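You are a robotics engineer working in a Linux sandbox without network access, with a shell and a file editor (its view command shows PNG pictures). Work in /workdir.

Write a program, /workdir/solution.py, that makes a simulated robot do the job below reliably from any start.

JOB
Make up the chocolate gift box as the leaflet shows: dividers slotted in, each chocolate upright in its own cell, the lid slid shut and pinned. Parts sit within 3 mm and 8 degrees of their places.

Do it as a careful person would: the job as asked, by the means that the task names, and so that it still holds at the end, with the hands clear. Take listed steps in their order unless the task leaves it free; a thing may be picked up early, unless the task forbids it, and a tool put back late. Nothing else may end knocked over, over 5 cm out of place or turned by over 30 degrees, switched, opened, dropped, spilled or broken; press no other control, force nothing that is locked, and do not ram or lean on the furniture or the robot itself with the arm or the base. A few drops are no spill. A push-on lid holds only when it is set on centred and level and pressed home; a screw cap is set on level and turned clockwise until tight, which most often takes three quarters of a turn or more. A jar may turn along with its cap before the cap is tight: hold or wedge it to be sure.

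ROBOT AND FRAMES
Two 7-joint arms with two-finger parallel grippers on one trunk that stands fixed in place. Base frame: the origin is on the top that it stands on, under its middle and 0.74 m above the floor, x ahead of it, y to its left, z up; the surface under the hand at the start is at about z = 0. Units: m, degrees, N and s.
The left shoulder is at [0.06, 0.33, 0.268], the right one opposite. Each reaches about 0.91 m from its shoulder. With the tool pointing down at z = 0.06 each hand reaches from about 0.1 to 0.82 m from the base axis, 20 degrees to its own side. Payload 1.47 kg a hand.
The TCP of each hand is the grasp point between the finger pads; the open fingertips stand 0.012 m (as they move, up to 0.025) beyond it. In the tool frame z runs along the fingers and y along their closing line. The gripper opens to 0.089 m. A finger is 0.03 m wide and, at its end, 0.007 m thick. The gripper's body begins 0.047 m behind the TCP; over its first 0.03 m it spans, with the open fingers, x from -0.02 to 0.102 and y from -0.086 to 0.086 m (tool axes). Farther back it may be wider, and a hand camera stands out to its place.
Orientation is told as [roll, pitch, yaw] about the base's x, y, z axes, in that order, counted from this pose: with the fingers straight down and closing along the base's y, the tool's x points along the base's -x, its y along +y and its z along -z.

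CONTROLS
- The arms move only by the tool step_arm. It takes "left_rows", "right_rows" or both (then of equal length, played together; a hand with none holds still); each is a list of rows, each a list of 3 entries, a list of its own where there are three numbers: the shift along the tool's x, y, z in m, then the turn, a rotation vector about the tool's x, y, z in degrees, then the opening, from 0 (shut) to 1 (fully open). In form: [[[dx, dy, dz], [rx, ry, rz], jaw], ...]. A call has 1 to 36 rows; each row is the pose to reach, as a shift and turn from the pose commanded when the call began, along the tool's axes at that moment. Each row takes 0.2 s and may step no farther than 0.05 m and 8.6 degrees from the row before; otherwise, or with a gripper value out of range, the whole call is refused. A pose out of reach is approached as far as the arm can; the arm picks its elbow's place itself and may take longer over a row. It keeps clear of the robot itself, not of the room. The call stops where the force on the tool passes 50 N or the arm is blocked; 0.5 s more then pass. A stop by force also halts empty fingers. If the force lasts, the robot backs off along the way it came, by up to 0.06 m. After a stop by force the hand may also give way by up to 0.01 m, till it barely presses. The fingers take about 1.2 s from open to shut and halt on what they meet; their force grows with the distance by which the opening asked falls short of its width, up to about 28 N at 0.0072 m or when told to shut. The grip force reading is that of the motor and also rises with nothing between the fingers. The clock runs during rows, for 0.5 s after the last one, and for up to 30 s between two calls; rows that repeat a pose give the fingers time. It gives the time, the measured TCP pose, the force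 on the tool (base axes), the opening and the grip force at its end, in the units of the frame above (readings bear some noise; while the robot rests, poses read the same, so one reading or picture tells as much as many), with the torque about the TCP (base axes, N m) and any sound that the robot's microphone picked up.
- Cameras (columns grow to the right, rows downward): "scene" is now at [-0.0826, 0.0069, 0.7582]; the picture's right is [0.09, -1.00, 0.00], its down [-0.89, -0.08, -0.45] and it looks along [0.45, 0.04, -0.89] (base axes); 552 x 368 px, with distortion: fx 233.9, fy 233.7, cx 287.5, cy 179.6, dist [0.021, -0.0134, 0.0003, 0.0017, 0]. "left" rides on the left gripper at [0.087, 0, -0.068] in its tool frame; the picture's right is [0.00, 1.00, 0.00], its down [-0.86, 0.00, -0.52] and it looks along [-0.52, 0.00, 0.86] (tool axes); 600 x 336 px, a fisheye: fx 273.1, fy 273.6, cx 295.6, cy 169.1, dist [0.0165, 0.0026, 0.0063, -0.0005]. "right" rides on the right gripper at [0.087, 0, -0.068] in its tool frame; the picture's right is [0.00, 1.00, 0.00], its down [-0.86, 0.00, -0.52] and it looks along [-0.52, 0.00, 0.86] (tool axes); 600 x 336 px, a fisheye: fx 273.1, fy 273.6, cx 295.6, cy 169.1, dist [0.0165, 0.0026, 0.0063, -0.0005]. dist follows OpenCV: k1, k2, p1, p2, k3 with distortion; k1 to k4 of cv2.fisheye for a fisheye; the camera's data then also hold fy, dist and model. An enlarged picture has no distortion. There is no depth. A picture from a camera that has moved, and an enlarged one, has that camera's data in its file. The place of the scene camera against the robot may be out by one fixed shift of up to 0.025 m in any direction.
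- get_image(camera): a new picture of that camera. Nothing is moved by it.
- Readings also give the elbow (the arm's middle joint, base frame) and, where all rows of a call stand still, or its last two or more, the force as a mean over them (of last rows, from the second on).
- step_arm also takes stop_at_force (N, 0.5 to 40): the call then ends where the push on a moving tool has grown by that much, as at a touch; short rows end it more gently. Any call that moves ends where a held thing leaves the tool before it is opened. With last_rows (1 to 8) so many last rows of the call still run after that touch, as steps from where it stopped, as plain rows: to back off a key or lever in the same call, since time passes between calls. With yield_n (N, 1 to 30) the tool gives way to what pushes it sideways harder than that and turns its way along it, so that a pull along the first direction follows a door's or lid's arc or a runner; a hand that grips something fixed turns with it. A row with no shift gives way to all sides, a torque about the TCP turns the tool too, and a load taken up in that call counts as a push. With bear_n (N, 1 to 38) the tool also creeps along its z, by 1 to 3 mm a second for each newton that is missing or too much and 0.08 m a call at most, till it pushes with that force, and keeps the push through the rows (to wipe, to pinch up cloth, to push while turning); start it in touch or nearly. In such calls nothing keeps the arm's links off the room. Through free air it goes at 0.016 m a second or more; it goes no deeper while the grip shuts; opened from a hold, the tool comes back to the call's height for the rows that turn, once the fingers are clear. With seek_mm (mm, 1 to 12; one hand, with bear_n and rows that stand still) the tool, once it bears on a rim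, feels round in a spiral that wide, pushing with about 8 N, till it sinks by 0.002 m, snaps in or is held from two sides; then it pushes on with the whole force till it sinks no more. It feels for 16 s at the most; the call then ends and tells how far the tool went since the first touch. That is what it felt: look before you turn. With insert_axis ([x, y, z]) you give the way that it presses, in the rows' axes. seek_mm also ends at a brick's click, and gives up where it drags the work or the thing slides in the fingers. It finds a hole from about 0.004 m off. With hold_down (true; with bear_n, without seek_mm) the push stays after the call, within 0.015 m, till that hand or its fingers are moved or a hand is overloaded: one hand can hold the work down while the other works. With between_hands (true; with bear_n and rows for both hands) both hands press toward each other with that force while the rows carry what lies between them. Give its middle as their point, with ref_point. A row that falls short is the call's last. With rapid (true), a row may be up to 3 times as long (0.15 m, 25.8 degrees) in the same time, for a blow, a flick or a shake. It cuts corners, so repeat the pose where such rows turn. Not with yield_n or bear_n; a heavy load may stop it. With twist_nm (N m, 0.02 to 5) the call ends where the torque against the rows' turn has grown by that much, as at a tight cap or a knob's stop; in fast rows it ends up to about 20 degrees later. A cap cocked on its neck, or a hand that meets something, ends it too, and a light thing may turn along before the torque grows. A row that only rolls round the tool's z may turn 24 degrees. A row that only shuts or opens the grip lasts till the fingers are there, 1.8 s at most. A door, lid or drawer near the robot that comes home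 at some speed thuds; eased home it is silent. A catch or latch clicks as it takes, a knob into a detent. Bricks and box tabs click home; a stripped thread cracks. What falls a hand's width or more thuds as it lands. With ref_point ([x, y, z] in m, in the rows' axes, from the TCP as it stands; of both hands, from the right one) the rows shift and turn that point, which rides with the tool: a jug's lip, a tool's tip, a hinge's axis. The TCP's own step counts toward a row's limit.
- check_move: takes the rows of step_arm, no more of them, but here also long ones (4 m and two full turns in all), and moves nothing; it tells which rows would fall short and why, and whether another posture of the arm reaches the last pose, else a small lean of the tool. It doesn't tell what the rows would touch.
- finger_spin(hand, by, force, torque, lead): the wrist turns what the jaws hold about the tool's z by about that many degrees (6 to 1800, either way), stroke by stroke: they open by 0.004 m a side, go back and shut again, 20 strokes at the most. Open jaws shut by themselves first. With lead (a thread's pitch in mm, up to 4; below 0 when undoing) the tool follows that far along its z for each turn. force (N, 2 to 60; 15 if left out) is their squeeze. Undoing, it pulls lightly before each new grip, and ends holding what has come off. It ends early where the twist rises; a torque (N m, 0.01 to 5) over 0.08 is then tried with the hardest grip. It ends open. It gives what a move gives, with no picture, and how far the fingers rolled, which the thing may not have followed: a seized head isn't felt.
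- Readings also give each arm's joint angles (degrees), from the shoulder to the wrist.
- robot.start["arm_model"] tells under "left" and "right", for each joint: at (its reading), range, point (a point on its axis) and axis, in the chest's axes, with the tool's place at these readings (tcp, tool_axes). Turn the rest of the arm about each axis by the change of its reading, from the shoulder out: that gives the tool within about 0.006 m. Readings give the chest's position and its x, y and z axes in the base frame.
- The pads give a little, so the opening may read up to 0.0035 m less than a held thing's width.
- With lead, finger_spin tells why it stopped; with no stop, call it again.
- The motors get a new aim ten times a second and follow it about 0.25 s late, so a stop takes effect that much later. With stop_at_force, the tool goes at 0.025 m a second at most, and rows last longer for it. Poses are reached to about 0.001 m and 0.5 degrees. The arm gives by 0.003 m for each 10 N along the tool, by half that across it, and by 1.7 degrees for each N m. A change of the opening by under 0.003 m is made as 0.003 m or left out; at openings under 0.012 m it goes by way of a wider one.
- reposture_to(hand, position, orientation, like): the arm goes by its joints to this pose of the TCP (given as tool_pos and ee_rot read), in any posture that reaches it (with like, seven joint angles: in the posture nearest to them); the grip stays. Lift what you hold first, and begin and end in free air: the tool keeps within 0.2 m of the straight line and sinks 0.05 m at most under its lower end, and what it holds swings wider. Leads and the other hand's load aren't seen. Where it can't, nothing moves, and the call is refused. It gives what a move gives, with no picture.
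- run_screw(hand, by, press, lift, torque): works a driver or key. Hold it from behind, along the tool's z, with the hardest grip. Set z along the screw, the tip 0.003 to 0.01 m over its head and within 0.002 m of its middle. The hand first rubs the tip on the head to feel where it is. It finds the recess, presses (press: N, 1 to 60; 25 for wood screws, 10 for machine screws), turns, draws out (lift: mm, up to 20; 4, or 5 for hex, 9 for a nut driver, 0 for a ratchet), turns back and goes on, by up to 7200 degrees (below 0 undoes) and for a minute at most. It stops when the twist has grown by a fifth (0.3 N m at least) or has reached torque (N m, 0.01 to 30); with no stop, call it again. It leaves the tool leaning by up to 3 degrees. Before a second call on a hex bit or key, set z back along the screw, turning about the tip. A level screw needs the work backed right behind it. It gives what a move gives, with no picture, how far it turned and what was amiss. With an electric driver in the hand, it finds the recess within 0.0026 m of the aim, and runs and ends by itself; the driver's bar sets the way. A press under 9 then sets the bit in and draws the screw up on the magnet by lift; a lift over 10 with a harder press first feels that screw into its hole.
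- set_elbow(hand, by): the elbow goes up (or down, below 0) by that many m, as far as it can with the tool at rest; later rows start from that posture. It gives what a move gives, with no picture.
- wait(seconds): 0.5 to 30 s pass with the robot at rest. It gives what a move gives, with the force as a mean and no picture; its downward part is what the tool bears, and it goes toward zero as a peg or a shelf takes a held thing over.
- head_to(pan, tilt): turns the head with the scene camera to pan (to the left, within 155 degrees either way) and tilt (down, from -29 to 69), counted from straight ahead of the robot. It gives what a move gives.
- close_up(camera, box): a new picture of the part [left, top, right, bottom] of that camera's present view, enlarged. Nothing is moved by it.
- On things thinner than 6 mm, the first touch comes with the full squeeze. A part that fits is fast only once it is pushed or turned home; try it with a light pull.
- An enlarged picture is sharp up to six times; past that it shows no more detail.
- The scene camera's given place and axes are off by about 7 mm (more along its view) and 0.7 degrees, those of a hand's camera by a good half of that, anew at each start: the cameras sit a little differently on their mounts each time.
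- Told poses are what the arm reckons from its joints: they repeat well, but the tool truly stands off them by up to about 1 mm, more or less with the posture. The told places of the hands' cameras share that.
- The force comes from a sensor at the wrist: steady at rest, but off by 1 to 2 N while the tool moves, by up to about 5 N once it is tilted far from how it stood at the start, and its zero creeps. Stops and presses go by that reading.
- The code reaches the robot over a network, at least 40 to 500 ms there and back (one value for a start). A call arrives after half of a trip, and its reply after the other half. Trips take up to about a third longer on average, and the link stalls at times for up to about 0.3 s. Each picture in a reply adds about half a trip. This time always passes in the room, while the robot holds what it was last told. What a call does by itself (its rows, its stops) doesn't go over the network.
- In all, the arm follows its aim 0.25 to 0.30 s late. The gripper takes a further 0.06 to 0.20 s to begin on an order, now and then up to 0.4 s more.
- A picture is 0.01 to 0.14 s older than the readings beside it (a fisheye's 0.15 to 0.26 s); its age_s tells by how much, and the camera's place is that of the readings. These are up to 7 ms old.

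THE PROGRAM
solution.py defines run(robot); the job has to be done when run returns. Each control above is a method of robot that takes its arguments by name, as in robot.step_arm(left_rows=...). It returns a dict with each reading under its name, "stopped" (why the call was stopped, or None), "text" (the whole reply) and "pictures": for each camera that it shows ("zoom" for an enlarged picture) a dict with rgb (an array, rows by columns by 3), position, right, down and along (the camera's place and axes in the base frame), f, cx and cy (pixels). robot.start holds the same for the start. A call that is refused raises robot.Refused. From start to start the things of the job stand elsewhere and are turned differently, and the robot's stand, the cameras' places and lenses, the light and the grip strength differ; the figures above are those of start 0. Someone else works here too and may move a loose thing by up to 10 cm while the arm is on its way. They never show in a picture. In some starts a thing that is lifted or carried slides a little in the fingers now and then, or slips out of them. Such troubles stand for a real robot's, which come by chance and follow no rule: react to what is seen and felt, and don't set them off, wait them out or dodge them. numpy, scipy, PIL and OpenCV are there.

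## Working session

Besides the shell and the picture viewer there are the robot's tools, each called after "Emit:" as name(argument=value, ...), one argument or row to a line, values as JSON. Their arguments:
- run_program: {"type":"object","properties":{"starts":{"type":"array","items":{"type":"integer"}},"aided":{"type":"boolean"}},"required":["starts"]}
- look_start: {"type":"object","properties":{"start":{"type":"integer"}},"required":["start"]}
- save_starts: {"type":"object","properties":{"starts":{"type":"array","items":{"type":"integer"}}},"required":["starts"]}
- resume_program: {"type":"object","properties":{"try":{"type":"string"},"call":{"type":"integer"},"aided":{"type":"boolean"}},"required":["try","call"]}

Start 0 reads:
time_s: 0.0
left_tool_pos: [0.4436, 0.4821, 0.3289]
left_ee_rot: [0.0, 0.0, 0.0]
left_wrist_force: [0.0, 0.0, 0.0]
left_moment: [0.0, 0.0, 0.0]
left_opening: 0.0888
left_grasp_force: 0.0
left_joint angles: [-51.9, -14.7, 26.4, 113.9, 6.6, 79.3, 152.5]
left_elbow: [0.0609, 0.2932, 0.5631]
right_tool_pos: [0.3892, -0.0428, 0.3258]
right_ee_rot: [0.0, 0.0, 0.0]
right_wrist_force: [0.0, 0.0, 0.0]
right_moment: [0.0, 0.0, 0.0]
right_opening: 0.0888
right_grasp_force: 0.0
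right_joint angles: [36.6, -8.3, 4.2, 109.8, 0.6, 78.4, -139.4]
right_elbow: [0.065, -0.3208, 0.5658]
chest position: [-0.0001, 0.0001, 0.2681]
chest axes: [[1.0, 0.0, 0.0], [0.0, 1.0, 0.0], [0.0, 0.0, 1.0]]
head pan, tilt: [5.1, 63.3]
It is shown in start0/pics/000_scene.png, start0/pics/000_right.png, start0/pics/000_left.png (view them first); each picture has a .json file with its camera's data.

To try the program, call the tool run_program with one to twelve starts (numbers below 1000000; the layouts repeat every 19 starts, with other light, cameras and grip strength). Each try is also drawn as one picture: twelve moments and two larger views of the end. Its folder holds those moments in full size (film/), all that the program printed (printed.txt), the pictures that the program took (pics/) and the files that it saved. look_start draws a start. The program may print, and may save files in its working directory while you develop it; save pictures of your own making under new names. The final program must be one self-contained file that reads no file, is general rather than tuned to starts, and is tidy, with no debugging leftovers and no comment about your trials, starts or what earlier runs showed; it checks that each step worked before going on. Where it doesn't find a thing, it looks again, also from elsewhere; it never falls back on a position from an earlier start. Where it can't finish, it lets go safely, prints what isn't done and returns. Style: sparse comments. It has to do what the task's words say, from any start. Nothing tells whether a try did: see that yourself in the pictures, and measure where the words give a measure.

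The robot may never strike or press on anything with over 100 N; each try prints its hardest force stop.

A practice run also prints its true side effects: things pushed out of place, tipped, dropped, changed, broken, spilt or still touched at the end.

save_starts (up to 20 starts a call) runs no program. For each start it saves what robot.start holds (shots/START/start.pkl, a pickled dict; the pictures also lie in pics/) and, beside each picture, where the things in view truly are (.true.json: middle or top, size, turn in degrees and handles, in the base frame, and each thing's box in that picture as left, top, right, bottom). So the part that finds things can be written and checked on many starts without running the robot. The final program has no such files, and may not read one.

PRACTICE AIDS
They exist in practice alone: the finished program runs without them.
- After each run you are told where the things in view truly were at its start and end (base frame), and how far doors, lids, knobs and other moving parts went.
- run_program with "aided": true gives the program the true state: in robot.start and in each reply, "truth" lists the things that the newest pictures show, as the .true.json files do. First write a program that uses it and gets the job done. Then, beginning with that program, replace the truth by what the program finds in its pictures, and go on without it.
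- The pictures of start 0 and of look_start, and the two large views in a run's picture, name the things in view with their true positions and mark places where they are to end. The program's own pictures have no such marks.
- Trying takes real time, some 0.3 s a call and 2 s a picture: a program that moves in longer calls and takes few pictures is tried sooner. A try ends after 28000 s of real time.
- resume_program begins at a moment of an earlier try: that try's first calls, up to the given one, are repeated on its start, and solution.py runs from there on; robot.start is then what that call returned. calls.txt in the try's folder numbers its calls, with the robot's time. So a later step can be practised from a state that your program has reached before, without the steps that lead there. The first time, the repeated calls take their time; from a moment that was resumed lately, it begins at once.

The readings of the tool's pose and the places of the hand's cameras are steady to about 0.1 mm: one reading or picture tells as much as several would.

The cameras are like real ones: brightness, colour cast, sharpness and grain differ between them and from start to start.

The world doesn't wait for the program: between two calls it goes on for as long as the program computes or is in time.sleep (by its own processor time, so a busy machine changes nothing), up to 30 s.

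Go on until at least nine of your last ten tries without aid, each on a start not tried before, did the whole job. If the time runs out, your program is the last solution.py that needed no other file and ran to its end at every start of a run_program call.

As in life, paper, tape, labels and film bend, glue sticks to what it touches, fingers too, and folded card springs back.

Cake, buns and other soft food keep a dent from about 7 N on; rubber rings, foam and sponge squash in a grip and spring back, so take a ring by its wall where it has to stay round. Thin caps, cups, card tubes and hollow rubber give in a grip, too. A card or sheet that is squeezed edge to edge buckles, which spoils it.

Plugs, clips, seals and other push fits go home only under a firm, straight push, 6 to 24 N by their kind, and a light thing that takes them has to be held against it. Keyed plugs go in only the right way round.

```bash
cd /workdir && ls -laR . | head -50 && cat start0/pics/*.json; nproc; free -g; python3 -V; pip list 2>/dev/null
```

```text
.:
total 16
drwxr-xr-x  4 agent agent 4096 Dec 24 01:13 .
drwxr-xr-x 22 root  root  4096 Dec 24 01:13 ..
drwxr-xr-x  2 agent agent 4096 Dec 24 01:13 pics
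drwxr-xr-x  3 agent agent 4096 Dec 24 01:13 start0

./pics:
total 8
drwxr-xr-x 2 agent agent 4096 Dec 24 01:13 .
drwxr-xr-x 4 agent agent 4096 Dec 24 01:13 ..

./start0:
total 12
drwxr-xr-x 3 agent agent 4096 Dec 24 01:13 .
drwxr-xr-x 4 agent agent 4096 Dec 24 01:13 ..
drwxr-xr-x 2 agent agent 4096 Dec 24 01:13 pics

./start0/pics:
total 936
drwxr-xr-x 2 agent agent   4096 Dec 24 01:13 .
drwxr-xr-x 3 agent agent   4096 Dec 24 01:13 ..
-rw-r--r-- 1 agent agent    268 Jan  1  1970 000_left.json
-rw-r--r-- 1 agent agent 260171 Jan  1  1970 000_left.png
-rw-r--r-- 1 agent agent    272 Jan  1  1970 000_right.json
-rw-r--r-- 1 agent agent 330448 Jan  1  1970 000_right.png
-rw-r--r-- 1 agent agent    272 Jan  1  1970 000_scene.json
-rw-r--r-- 1 agent agent 340932 Jan  1  1970 000_scene.png
{"position": [0.3575, 0.4822, 0.3973], "right": [0.0004, 1.0, 0.0013], "down": [0.8559, -0.001, 0.517], "along": [0.517, 0.0009, -0.8559], "f": 273.1, "cx": 295.6, "cy": 169.1, "fy": 273.6, "dist": [0.0165, 0.0026, 0.0063, -0.0005], "model": "fisheye", "age_s": 0.203}{"position": [0.3022, -0.0425, 0.3929], "right": [-0.0005, 1.0, 0.001], "down": [0.8561, -0.0001, 0.5167], "along": [0.5167, 0.0012, -0.8561], "f": 273.1, "cx": 295.6, "cy": 169.1, "fy": 273.6, "dist": [0.0165, 0.0026, 0.0063, -0.0005], "model": "fisheye", "age_s": 0.152}{"position": [-0.0826, 0.0069, 0.7582], "right": [0.0884, -0.9961, 0.0], "down": [-0.89, -0.079, -0.4492], "along": [0.4474, 0.0397, -0.8935], "f": 233.9, "cx": 287.5, "cy": 179.6, "fy": 233.7, "dist": [0.021, -0.0134, 0.0003, 0.0017, 0], "model": "radial", "age_s": 0.09}2
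               total        used        free      shared  buff/cache   available
Mem:               3           0           3           0           0           3
Swap:              0           0           0
Python 3.13.15
```

View /workdir/start0/pics/000_scene.png

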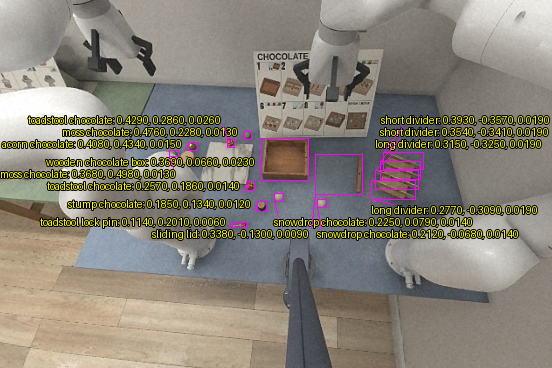

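View /workdir/start0/pics/000_right.png

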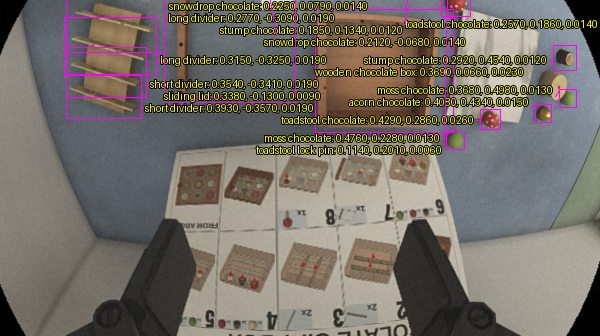

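View /workdir/start0/pics/000_left.png

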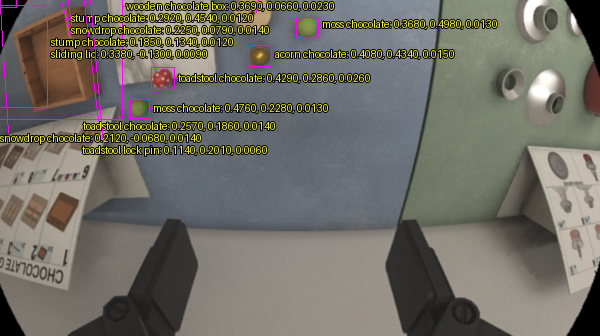

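Emit:
save_starts(
  starts=[0,1,2,3,4,5,6,7,8,9,10,11,12,13,14,15,16,17,18],
)

```text
shots/0: start.pkl, pics/000_scene.true.json, pics/000_right.true.json, pics/000_left.true.json
shots/1: start.pkl, pics/000_scene.true.json, pics/000_right.true.json, pics/000_left.true.json
shots/2: start.pkl, pics/000_scene.true.json, pics/000_right.true.json, pics/000_left.true.json
shots/3: start.pkl, pics/000_scene.true.json, pics/000_right.true.json, pics/000_left.true.json
shots/4: start.pkl, pics/000_scene.true.json, pics/000_right.true.json, pics/000_left.true.json
shots/5: start.pkl, pics/000_scene.true.json, pics/000_right.true.json, pics/000_left.true.json
shots/6: start.pkl, pics/000_scene.true.json, pics/000_right.true.json, pics/000_left.true.json
shots/7: start.pkl, pics/000_scene.true.json, pics/000_right.true.json, pics/000_left.true.json
shots/8: start.pkl, pics/000_scene.true.json, pics/000_right.true.json, pics/000_left.true.json
shots/9: start.pkl, pics/000_scene.true.json, pics/000_right.true.json, pics/000_left.true.json
shots/10: start.pkl, pics/000_scene.true.json, pics/000_right.true.json, pics/000_left.true.json
shots/11: start.pkl, pics/000_scene.true.json, pics/000_right.true.json, pics/000_left.true.json
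shots/12: start.pkl, pics/000_scene.true.json, pics/000_right.true.json, pics/000_left.true.json
shots/13: start.pkl, pics/000_scene.true.json, pics/000_right.true.json, pics/000_left.true.json
shots/14: start.pkl, pics/000_scene.true.json, pics/000_right.true.json, pics/000_left.true.json
shots/15: start.pkl, pics/000_scene.true.json, pics/000_right.true.json, pics/000_left.true.json
shots/16: start.pkl, pics/000_scene.true.json, pics/000_right.true.json, pics/000_left.true.json
shots/17: start.pkl, pics/000_scene.true.json, pics/000_right.true.json, pics/000_left.true.json
shots/18: start.pkl, pics/000_scene.true.json, pics/000_right.true.json, pics/000_left.true.json
```

Emit:
look_start(
  start=1,
)

```text
time_s: 0.0
left_tool_pos: [0.4073, 0.2196, 0.2859]
left_ee_rot: [0.0, -0.1, 0.0]
left_wrist_force: [0.0, 0.0, 0.0]
left_moment: [0.0, 0.0, 0.0]
left_opening: 0.0888
left_grasp_force: 0.1
left_joint angles: [37.5, -23.3, -16.8, 129.2, -6.8, 73.3, -156.1]
left_elbow: [0.014, 0.384, 0.557]
right_tool_pos: [0.3654, -0.1394, 0.3204]
right_ee_rot: [-0.1, 0.1, 0.0]
right_wrist_force: [0.0, 0.0, 0.0]
right_moment: [0.0, 0.0, 0.0]
right_opening: 0.0888
right_grasp_force: 0.0
right_joint angles: [62.2, -25.8, -24.2, 124.1, -10.4, 79.9, -137.9]
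right_elbow: [0.0399, -0.415, 0.5529]
chest position: [0.0002, -0.0002, 0.268]
chest axes: [[1.0, 0.0004, 0.0], [-0.0004, 1.0, 0.0], [0.0, 0.0, 1.0]]
pictures: runs/002_start1/pics/000_scene.png, runs/002_start1/pics/000_right.png, runs/002_start1/pics/000_left.png
```

```bash
cd /workdir && ls -la shots/0 shots/0/pics; cat shots/0/pics/000_scene.true.json; echo; python3 -c "
import pickle
d=pickle.load(open('shots/0/start.pkl','rb'))
for k,v in d.items():
    if k!='pictures': print(k,':',v)
for k,v in d['pictures'].items():
    print(k,{a:(b if a!='rgb' else b.shape) for a,b in v.items()})
import numpy,scipy,cv2,PIL
print(numpy.__version__,scipy.__version__,cv2.__version__,PIL.__version__)
"; python3 -m pip list 2>/dev/null; which gcc g++ cc
```

```text
shots/0:
total 1796
drwxr-xr-x  3 agent agent    4096 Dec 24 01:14 .
drwxr-xr-x 21 agent agent    4096 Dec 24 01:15 ..
drwxr-xr-x  2 agent agent    4096 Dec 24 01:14 pics
-rw-r--r--  1 agent agent 1824002 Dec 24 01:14 start.pkl

shots/0/pics:
total 908
drwxr-xr-x 2 agent agent   4096 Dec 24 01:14 .
drwxr-xr-x 3 agent agent   4096 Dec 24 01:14 ..
-rw-r--r-- 1 agent agent    268 Jan  1  1970 000_left.json
-rw-r--r-- 1 agent agent 241984 Jan  1  1970 000_left.png
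-rw-r--r-- 1 agent agent   2711 Jan  1  1970 000_left.true.json
-rw-r--r-- 1 agent agent    272 Jan  1  1970 000_right.json
-rw-r--r-- 1 agent agent 314422 Jan  1  1970 000_right.png
-rw-r--r-- 1 agent agent   2834 Jan  1  1970 000_right.true.json
-rw-r--r-- 1 agent agent    272 Jan  1  1970 000_scene.json
-rw-r--r-- 1 agent agent 333717 Jan  1  1970 000_scene.png
-rw-r--r-- 1 agent agent   2821 Jan  1  1970 000_scene.true.json
{"time_s": 0.0, "things": [{"name": "wooden chocolate box", "centre": [0.369, 0.066, 0.023], "size": [0.16, 0.151, 0.046], "yaw": -88.0, "tilt": 0, "foot_top_z": [0.0, 0.046], "box": [261, 138, 308, 180]}, {"name": "long divider", "centre": [0.277, -0.309, 0.019], "size": [0.144, 0.003, 0.02], "yaw": -112.0, "tilt": 0, "foot_top_z": [0.009, 0.029], "box": [371, 180, 415, 199]}, {"name": "long divider", "centre": [0.315, -0.325, 0.019], "size": [0.144, 0.003, 0.02], "yaw": -112.0, "tilt": 0, "foot_top_z": [0.009, 0.029], "box": [375, 170, 418, 189]}, {"name": "short divider", "centre": [0.354, -0.341, 0.019], "size": [0.135, 0.003, 0.02], "yaw": -112.0, "tilt": 0, "foot_top_z": [0.009, 0.029], "box": [380, 161, 420, 179]}, {"name": "short divider", "centre": [0.393, -0.357, 0.019], "size": [0.135, 0.003, 0.02], "yaw": -112.0, "tilt": 0, "foot_top_z": [0.009, 0.029], "box": [383, 152, 423, 169]}, {"name": "moss chocolate", "centre": [0.476, 0.228, 0.013], "size": [0.028, 0.028, 0.026], "yaw": -78.0, "tilt": 0, "foot_top_z": [0.0, 0.026], "box": [244, 131, 251, 139]}, {"name": "toadstool chocolate", "centre": [0.429, 0.286, 0.026], "size": [0.028, 0.028, 0.027], "yaw": -76.0, "tilt": 0, "foot_top_z": [0.012, 0.039], "box": [227, 138, 234, 147]}, {"name": "stump chocolate", "centre": [0.292, 0.454, 0.012], "size": [0.029, 0.029, 0.024], "yaw": 117.0,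 "tilt": 0, "foot_top_z": [0.0, 0.024]}, {"name": "snowdrop chocolate", "centre": [0.225, 0.079, 0.014], "size": [0.028, 0.028, 0.028], "yaw": -142.0, "tilt": 0, "foot_top_z": [0.0, 0.028], "box": [274, 193, 283, 201]}, {"name": "acorn chocolate", "centre": [0.408, 0.434, 0.015], "size": [0.029, 0.029, 0.029], "yaw": 129.0, "tilt": 0, "foot_top_z": [0.0, 0.029], "box": [188, 142, 197, 150]}, {"name": "moss chocolate", "centre": [0.368, 0.498, 0.013], "size": [0.028, 0.028, 0.026], "yaw": -100.0, "tilt": 0, "foot_top_z": [0.0, 0.026], "box": [169, 150, 178, 156]}, {"name": "toadstool chocolate", "centre": [0.257, 0.186, 0.014], "size": [0.028, 0.028, 0.027], "yaw": -157.0, "tilt": 0, "foot_top_z": [0.0, 0.027], "box": [246, 181, 254, 190]}, {"name": "stump chocolate", "centre": [0.185, 0.134, 0.012], "size": [0.029, 0.029, 0.024], "yaw": -9.0, "tilt": 0, "foot_top_z": [0.0, 0.024], "box": [257, 201, 267, 211]}, {"name": "snowdrop chocolate", "centre": [0.212, -0.068, 0.014], "size": [0.028, 0.028, 0.028], "yaw": 24.0, "tilt": 0, "foot_top_z": [0.0, 0.028], "box": [317, 199, 326, 207]}, {"name": "sliding lid", "centre": [0.338, -0.13, 0.009], "size": [0.156, 0.142, 0.018], "yaw": -96.0, "tilt": 0, "foot_top_z": [0.0, 0.018], "box": [315, 154, 362, 194]}, {"name": "toadstool lock pin", "centre": [0.114, 0.201, 0.006], "size": [0.018, 0.018, 0.048], "yaw": 9.0, "tilt": 78, "foot_top_z": [-0.009, 0.022], "box": [232, 222, 247, 227]}]}
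stopped : None
text : time_s: 0.0
left_tool_pos: [0.4436, 0.4821, 0.3289]
left_ee_rot: [0.0, 0.0, 0.0]
left_wrist_force: [0.0, 0.0, 0.0]
left_moment: [0.0, 0.0, 0.0]
left_opening: 0.0888
left_grasp_force: 0.0
left_joint angles: [-51.9, -14.7, 26.4, 113.9, 6.6, 79.3, 152.5]
left_elbow: [0.0609, 0.2932, 0.5631]
right_tool_pos: [0.3892, -0.0428, 0.3258]
right_ee_rot: [0.0, 0.0, 0.0]
right_wrist_force: [0.0, 0.0, 0.0]
right_moment: [0.0, 0.0, 0.0]
right_opening: 0.0888
right_grasp_force: 0.0
right_joint angles: [36.6, -8.3, 4.2, 109.8, 0.6, 78.4, -139.4]
right_elbow: [0.065, -0.3208, 0.5658]
chest position: [-0.0001, 0.0001, 0.2681]
chest axes: [[1.0, 0.0, 0.0], [0.0, 1.0, 0.0], [0.0, 0.0, 1.0]]
head pan, tilt: [5.1, 63.3]
time_s : 0.0
left_tool_pos : [0.4436, 0.4821, 0.3289]
left_ee_rot : [0.0, 0.0, 0.0]
left_wrist_force : [0.0, 0.0, 0.0]
left_moment : [0.0, 0.0, 0.0]
left_opening : 0.0888
left_grasp_force : 0.0
left_joint angles : [-51.9, -14.7, 26.4, 113.9, 6.6, 79.3, 152.5]
left_elbow : [0.0609, 0.2932, 0.5631]
right_tool_pos : [0.3892, -0.0428, 0.3258]
right_ee_rot : [0.0, 0.0, 0.0]
right_wrist_force : [0.0, 0.0, 0.0]
right_moment : [0.0, 0.0, 0.0]
right_opening : 0.0888
right_grasp_force : 0.0
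right_joint angles : [36.6, -8.3, 4.2, 109.8, 0.6, 78.4, -139.4]
right_elbow : [0.065, -0.3208, 0.5658]
chest position : [-0.0001, 0.0001, 0.2681]
chest axes : [[1.0, 0.0, 0.0], [0.0, 1.0, 0.0], [0.0, 0.0, 1.0]]
head pan, tilt : [5.1, 63.3]
arm_model : {'left': {'at': [-51.9, -14.66, 26.42, 113.93, 6.59, 79.31, 152.52], 'range': [[-175.0, 175.0], [-116.0, 118.0], [-175.0, 175.0], [-3.0, 181.0], [-175.0, 175.0], [-95.0, 178.0], [-175.0, 175.0]], 'point': [[0.06, 0.33, 0.0], [0.06, 0.33, 0.0], [0.0142, 0.2716, 0.2835], [0.0607, 0.293, 0.2954], [0.3761, 0.4469, 0.3076], [0.3761, 0.4469, 0.3076], [0.4436, 0.482, 0.2106]], 'axis': [[0.0, 0.0, -1.0], [-0.7869, 0.617, 0.0], [0.1562, 0.1992, -0.9674], [-0.4392, 0.8913, 0.1126], [-0.872, -0.4531, 0.1852], [-0.4611, 0.8873, -0.0001], [-0.0004, -0.0001, 1.0]], 'slides': [False, False, False, False, False, False, False], 'tcp': [0.4436, 0.482, 0.0608], 'tool_axes': [[-1.0, 0.0003, -0.0004], [0.0003, 1.0, 0.0001], [0.0004, 0.0001, -1.0]]}, 'right': {'at': [36.55, -8.28, 4.21, 109.85, 0.62, 78.42, -139.44], 'range': [[-175.0, 175.0], [-116.0, 118.0], [-175.0, 175.0], [-3.0, 181.0], [-175.0, 175.0], [-95.0, 178.0], [-175.0, 175.0]], 'point': [[0.06, -0.33, 0.0], [0.06, -0.33, 0.0], [0.0261, -0.3551, 0.29], [0.0654, -0.3212, 0.2975], [0.3315, -0.0921, 0.3047], [0.3315, -0.0921, 0.3047], [0.3892, -0.0426, 0.2077]], 'axis': [[0.0, 0.0, 1.0], [-0.5956, 0.8033, 0.0], [-0.1157, -0.0858, 0.9896], [-0.6524, 0.7578, -0.0106], [0.7438, 0.6375, -0.2008], [-0.6508, 0.7593, 0.0], [0.0, 0.0, -1.0]], 'slides': [False, False, False, False, False, False, False], 'tcp': [0.3892, -0.0426, 0.0579], 'tool_axes': [[-1.0, -0.0007, 0.0], [-0.0007, 1.0, 0.0], [0.0, 0.0, -1.0]]}}
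scene {'position': array([-0.0826,  0.0069,  0.7582]), 'right': array([ 0.0884, -0.9961,  0.    ]), 'down': array([-0.89  , -0.079 , -0.4492]), 'along': array([ 0.4474,  0.0397, -0.8935]), 'f': 233.9, 'cx': 287.5, 'cy': 179.6, 'fy': 233.7, 'dist': array([ 0.021 , -0.0134,  0.0003,  0.0017,  0.    ]), 'model': 'radial', 'age_s': 0.09, 'rgb': (368, 552, 3)}
right {'position': array([ 0.3022, -0.0425,  0.3929]), 'right': array([-5.e-04,  1.e+00,  1.e-03]), 'down': array([ 8.561e-01, -1.000e-04,  5.167e-01]), 'along': array([ 0.5167,  0.0012, -0.8561]), 'f': 273.1, 'cx': 295.6, 'cy': 169.1, 'fy': 273.6, 'dist': array([ 0.0165,  0.0026,  0.0063, -0.0005]), 'model': 'fisheye', 'age_s': 0.152, 'rgb': (336, 600, 3)}
left {'position': array([0.3575, 0.4822, 0.3973]), 'right': array([4.0e-04, 1.0e+00, 1.3e-03]), 'down': array([ 0.8559, -0.001 ,  0.517 ]), 'along': array([ 0.517 ,  0.0009, -0.8559]), 'f': 273.1, 'cx': 295.6, 'cy': 169.1, 'fy': 273.6, 'dist': array([ 0.0165,  0.0026,  0.0063, -0.0005]), 'model': 'fisheye', 'age_s': 0.203, 'rgb': (336, 600, 3)}
2.3.5 1.16.1 4.12.0 12.3.0which: no gcc in (/usr/local/sbin:/usr/local/bin:/usr/sbin:/usr/bin:/sbin:/bin)
which: no g++ in (/usr/local/sbin:/usr/local/bin:/usr/sbin:/usr/bin:/sbin:/bin)
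which: no cc in (/usr/local/sbin:/usr/local/bin:/usr/sbin:/usr/bin:/sbin:/bin)
```

View /workdir/runs/002_start1/pics/000_scene.png

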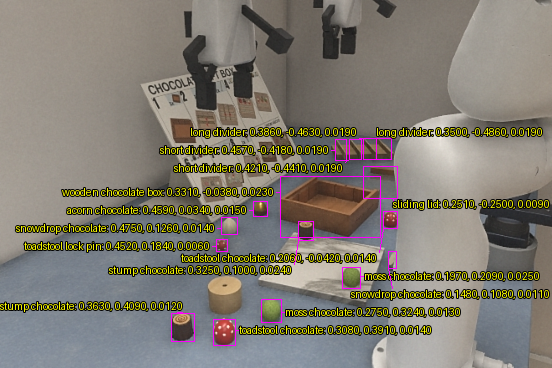

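```bash
cd /workdir && mkdir -p tmp && cat > sheet.py <<'E'
import pickle,json,numpy as np,cv2
for part,rng in enumerate([range(0,6),range(6,12),range(12,18),range(18,19)]):
    ims=[]
    for s in rng:
        d=pickle.load(open(f'shots/{s}/start.pkl','rb'))
        p=d['pictures']['scene']
        im=cv2.resize(p['rgb'][:,:,::-1],(828,552),interpolation=cv2.INTER_CUBIC).copy()
        cv2.putText(im,str(s),(10,30),0,1,(0,0,255),2)
        ims.append(im)
        print(s,p['rgb'].shape,p['position'],p['along'],p['f'],p.get('model'),d.get('head pan, tilt'),d['left_tool_pos'],d['right_tool_pos'],d['left_ee_rot'],d['chest position'],[ (k,v['rgb'].shape,v['f'],v.get('model')) for k,v in d['pictures'].items() if k!='scene'])
    while len(ims)<6: ims.append(ims[0]*0)
    cv2.imwrite(f'tmp/sheet{part}.png',np.vstack([np.hstack(ims[i:i+2]) for i in (0,2,4)]))
E
python3 sheet.py
```

```text
0 (368, 552, 3) [-0.0826  0.0069  0.7582] [ 0.4474  0.0397 -0.8935] 233.9 radial [5.1, 63.3] [0.4436, 0.4821, 0.3289] [0.3892, -0.0428, 0.3258] [0.0, 0.0, 0.0] [-0.0001, 0.0001, 0.2681] [('right', (336, 600, 3), 273.1, 'fisheye'), ('left', (336, 600, 3), 273.1, 'fisheye')]
1 (368, 552, 3) [0.0158 0.8052 0.4223] [ 0.4155 -0.8317 -0.3683] 477.2 radial None [0.4073, 0.2196, 0.2859] [0.3654, -0.1394, 0.3204] [0.0, -0.1, 0.0] [0.0002, -0.0002, 0.268] [('right', (336, 600, 3), 273.1, 'fisheye'), ('left', (336, 600, 3), 273.1, 'fisheye')]
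2 (368, 552, 3) [-0.0788 -0.0165  0.7625] [ 0.4871 -0.0984 -0.8678] 252.6 radial [-11.4, 60.2] [0.431, 0.1689, 0.2726] [0.4232, -0.188, 0.2509] [0.0, 0.0, 0.0] [0.0001, -0.0001, 0.268] [('right', (336, 600, 3), 273.1, 'fisheye'), ('left', (336, 600, 3), 273.1, 'fisheye')]
3 (368, 552, 3) [0.0754 0.0428 1.0712] [ 0.2567 -0.0191 -0.9663] 505.1 radial None [0.4252, 0.4473, 0.267] [0.4581, -0.066, 0.2569] [0.0, 0.0, 0.0] [-0.0, 0.0001, 0.2683] [('right', (336, 600, 3), 273.1, 'fisheye'), ('left', (336, 600, 3), 273.1, 'fisheye')]
4 (368, 552, 3) [-0.0812  0.0048  1.0783] [ 0.1751 -0.0499 -0.9833] 456.2 radial None [0.3897, 0.0366, 0.2852] [0.1043, -0.6203, 0.3209] [0.0, 0.0, 0.0] [-0.0, 0.0, 0.2681] [('right', (336, 600, 3), 273.1, 'fisheye'), ('left', (336, 600, 3), 273.1, 'fisheye')]
5 (368, 552, 3) [ 0.0452 -0.2813  1.1025] [ 0.2259  0.2174 -0.9496] 512.5 radial None [0.3856, 0.0685, 0.3527] [0.4008, -0.2315, 0.3152] [0.0, 0.0, 0.0] [0.0, 0.0002, 0.2679] [('right', (336, 600, 3), 273.1, 'fisheye'), ('left', (336, 600, 3), 273.1, 'fisheye')]
6 (368, 552, 3) [-0.0256  0.0385  1.07  ] [ 0.3498 -0.0501 -0.9355] 510.4 radial None [0.4592, 0.4471, 0.2497] [0.524, -0.0614, 0.3452] [0.0, 0.1, 0.1] [0.0001, -0.0001, 0.268] [('right', (336, 600, 3), 273.1, 'fisheye'), ('left', (336, 600, 3), 273.1, 'fisheye')]
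7 (368, 552, 3) [-0.0526  0.3945  0.9457] [ 0.3483 -0.4282 -0.8339] 387.5 radial None [0.379, 0.2669, 0.317] [0.3854, -0.0704, 0.3528] [-0.1, 0.1, 0.1] [0.0002, -0.0002, 0.268] [('right', (336, 600, 3), 273.1, 'fisheye'), ('left', (336, 600, 3), 273.1, 'fisheye')]
8 (368, 552, 3) [-0.222   0.4593  0.7939] [ 0.5894 -0.4714 -0.656 ] 512.5 radial None [0.38, 0.2643, 0.3074] [0.4303, -0.1712, 0.2678] [0.0, 0.0, 0.1] [0.0, 0.0001, 0.2681] [('right', (336, 600, 3), 273.1, 'fisheye'), ('left', (336, 600, 3), 273.1, 'fisheye')]
9 (368, 552, 3) [-0.1156  0.0587  1.0826] [ 0.2903 -0.0895 -0.9527] 510.8 radial None [0.3959, 0.2405, 0.2813] [0.385, -0.0725, 0.3162] [0.1, -0.3, -0.1] [-0.0, 0.0002, 0.2681] [('right', (336, 600, 3), 273.1, 'fisheye'), ('left', (336, 600, 3), 273.1, 'fisheye')]
10 (368, 552, 3) [-0.0135  0.1007  1.0617] [ 0.278  -0.1064 -0.9547] 479.4 radial None [0.393, 0.2446, 0.2708] [0.4579, -0.0686, 0.2507] [0.0, 0.0, 0.0] [0.0001, 0.0001, 0.2679] [('right', (336, 600, 3), 273.1, 'fisheye'), ('left', (336, 600, 3), 273.1, 'fisheye')]
11 (368, 552, 3) [-0.0607 -0.2226  1.1211] [ 0.2445  0.0708 -0.967 ] 477.6 radial None [0.448, 0.1169, 0.2463] [0.3882, -0.2525, 0.3314] [0.2, 0.0, -0.1] [-0.0001, -0.0, 0.2681] [('right', (336, 600, 3), 273.1, 'fisheye'), ('left', (336, 600, 3), 273.1, 'fisheye')]
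12 (368, 552, 3) [-0.0863  0.5623  0.7431] [ 0.4668 -0.6077 -0.6425] 512.5 radial None [0.4065, 0.3069, 0.2598] [0.4598, -0.049, 0.2658] [0.0, 0.1, 0.1] [0.0002, -0.0, 0.2679] [('right', (336, 600, 3), 273.1, 'fisheye'), ('left', (336, 600, 3), 273.1, 'fisheye')]
13 (368, 552, 3) [-0.1676  0.2455  0.9401] [ 0.4251 -0.4465 -0.7874] 438.5 radial None [0.4616, 0.0281, 0.2659] [0.3497, -0.3018, 0.3296] [0.0, 0.0, 0.0] [-0.0, 0.0002, 0.2679] [('right', (336, 600, 3), 273.1, 'fisheye'), ('left', (336, 600, 3), 273.1, 'fisheye')]
14 (368, 552, 3) [0.0842 0.9619 0.4642] [ 0.2388 -0.8806 -0.4093] 493.9 radial None [0.3763, 0.2699, 0.3088] [0.3765, -0.1075, 0.297] [-0.1, -0.1, 0.1] [-0.0, 0.0001, 0.2679] [('right', (336, 600, 3), 273.1, 'fisheye'), ('left', (336, 600, 3), 273.1, 'fisheye')]
15 (368, 552, 3) [0.1099 0.8579 0.3448] [ 0.3491 -0.8952 -0.2769] 494.5 radial None [0.471, 0.2522, 0.2476] [0.3788, -0.101, 0.3202] [0.1, -0.1, 0.0] [0.0001, -0.0001, 0.2682] [('right', (336, 600, 3), 273.1, 'fisheye'), ('left', (336, 600, 3), 273.1, 'fisheye')]
16 (368, 552, 3) [-0.0836 -0.0146  0.7582] [ 0.4414 -0.0846 -0.8933] 233.4 radial [-10.8, 63.3] [0.391, 0.2475, 0.3446] [0.3711, -0.1264, 0.3056] [0.0, 0.0, 0.0] [0.0001, 0.0001, 0.268] [('right', (336, 600, 3), 273.1, 'fisheye'), ('left', (336, 600, 3), 273.1, 'fisheye')]
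17 (368, 552, 3) [-0.0268  0.1397  1.034 ] [ 0.3567 -0.1323 -0.9248] 512.5 radial None [0.3864, 0.2545, 0.3421] [0.375, -0.1138, 0.3179] [0.0, 0.0, -0.1] [0.0, -0.0001, 0.268] [('right', (336, 600, 3), 273.1, 'fisheye'), ('left', (336, 600, 3), 273.1, 'fisheye')]
18 (368, 552, 3) [ 0.0157 -0.0915  1.0856] [ 0.2365 -0.1079 -0.9656] 445.9 radial None [0.3905, -0.03, 0.2975] [0.1861, -0.71, 0.3483] [0.0, 0.0, 0.0] [0.0001, 0.0001, 0.2679] [('right', (336, 600, 3), 273.1, 'fisheye'), ('left', (336, 600, 3), 273.1, 'fisheye')]
```

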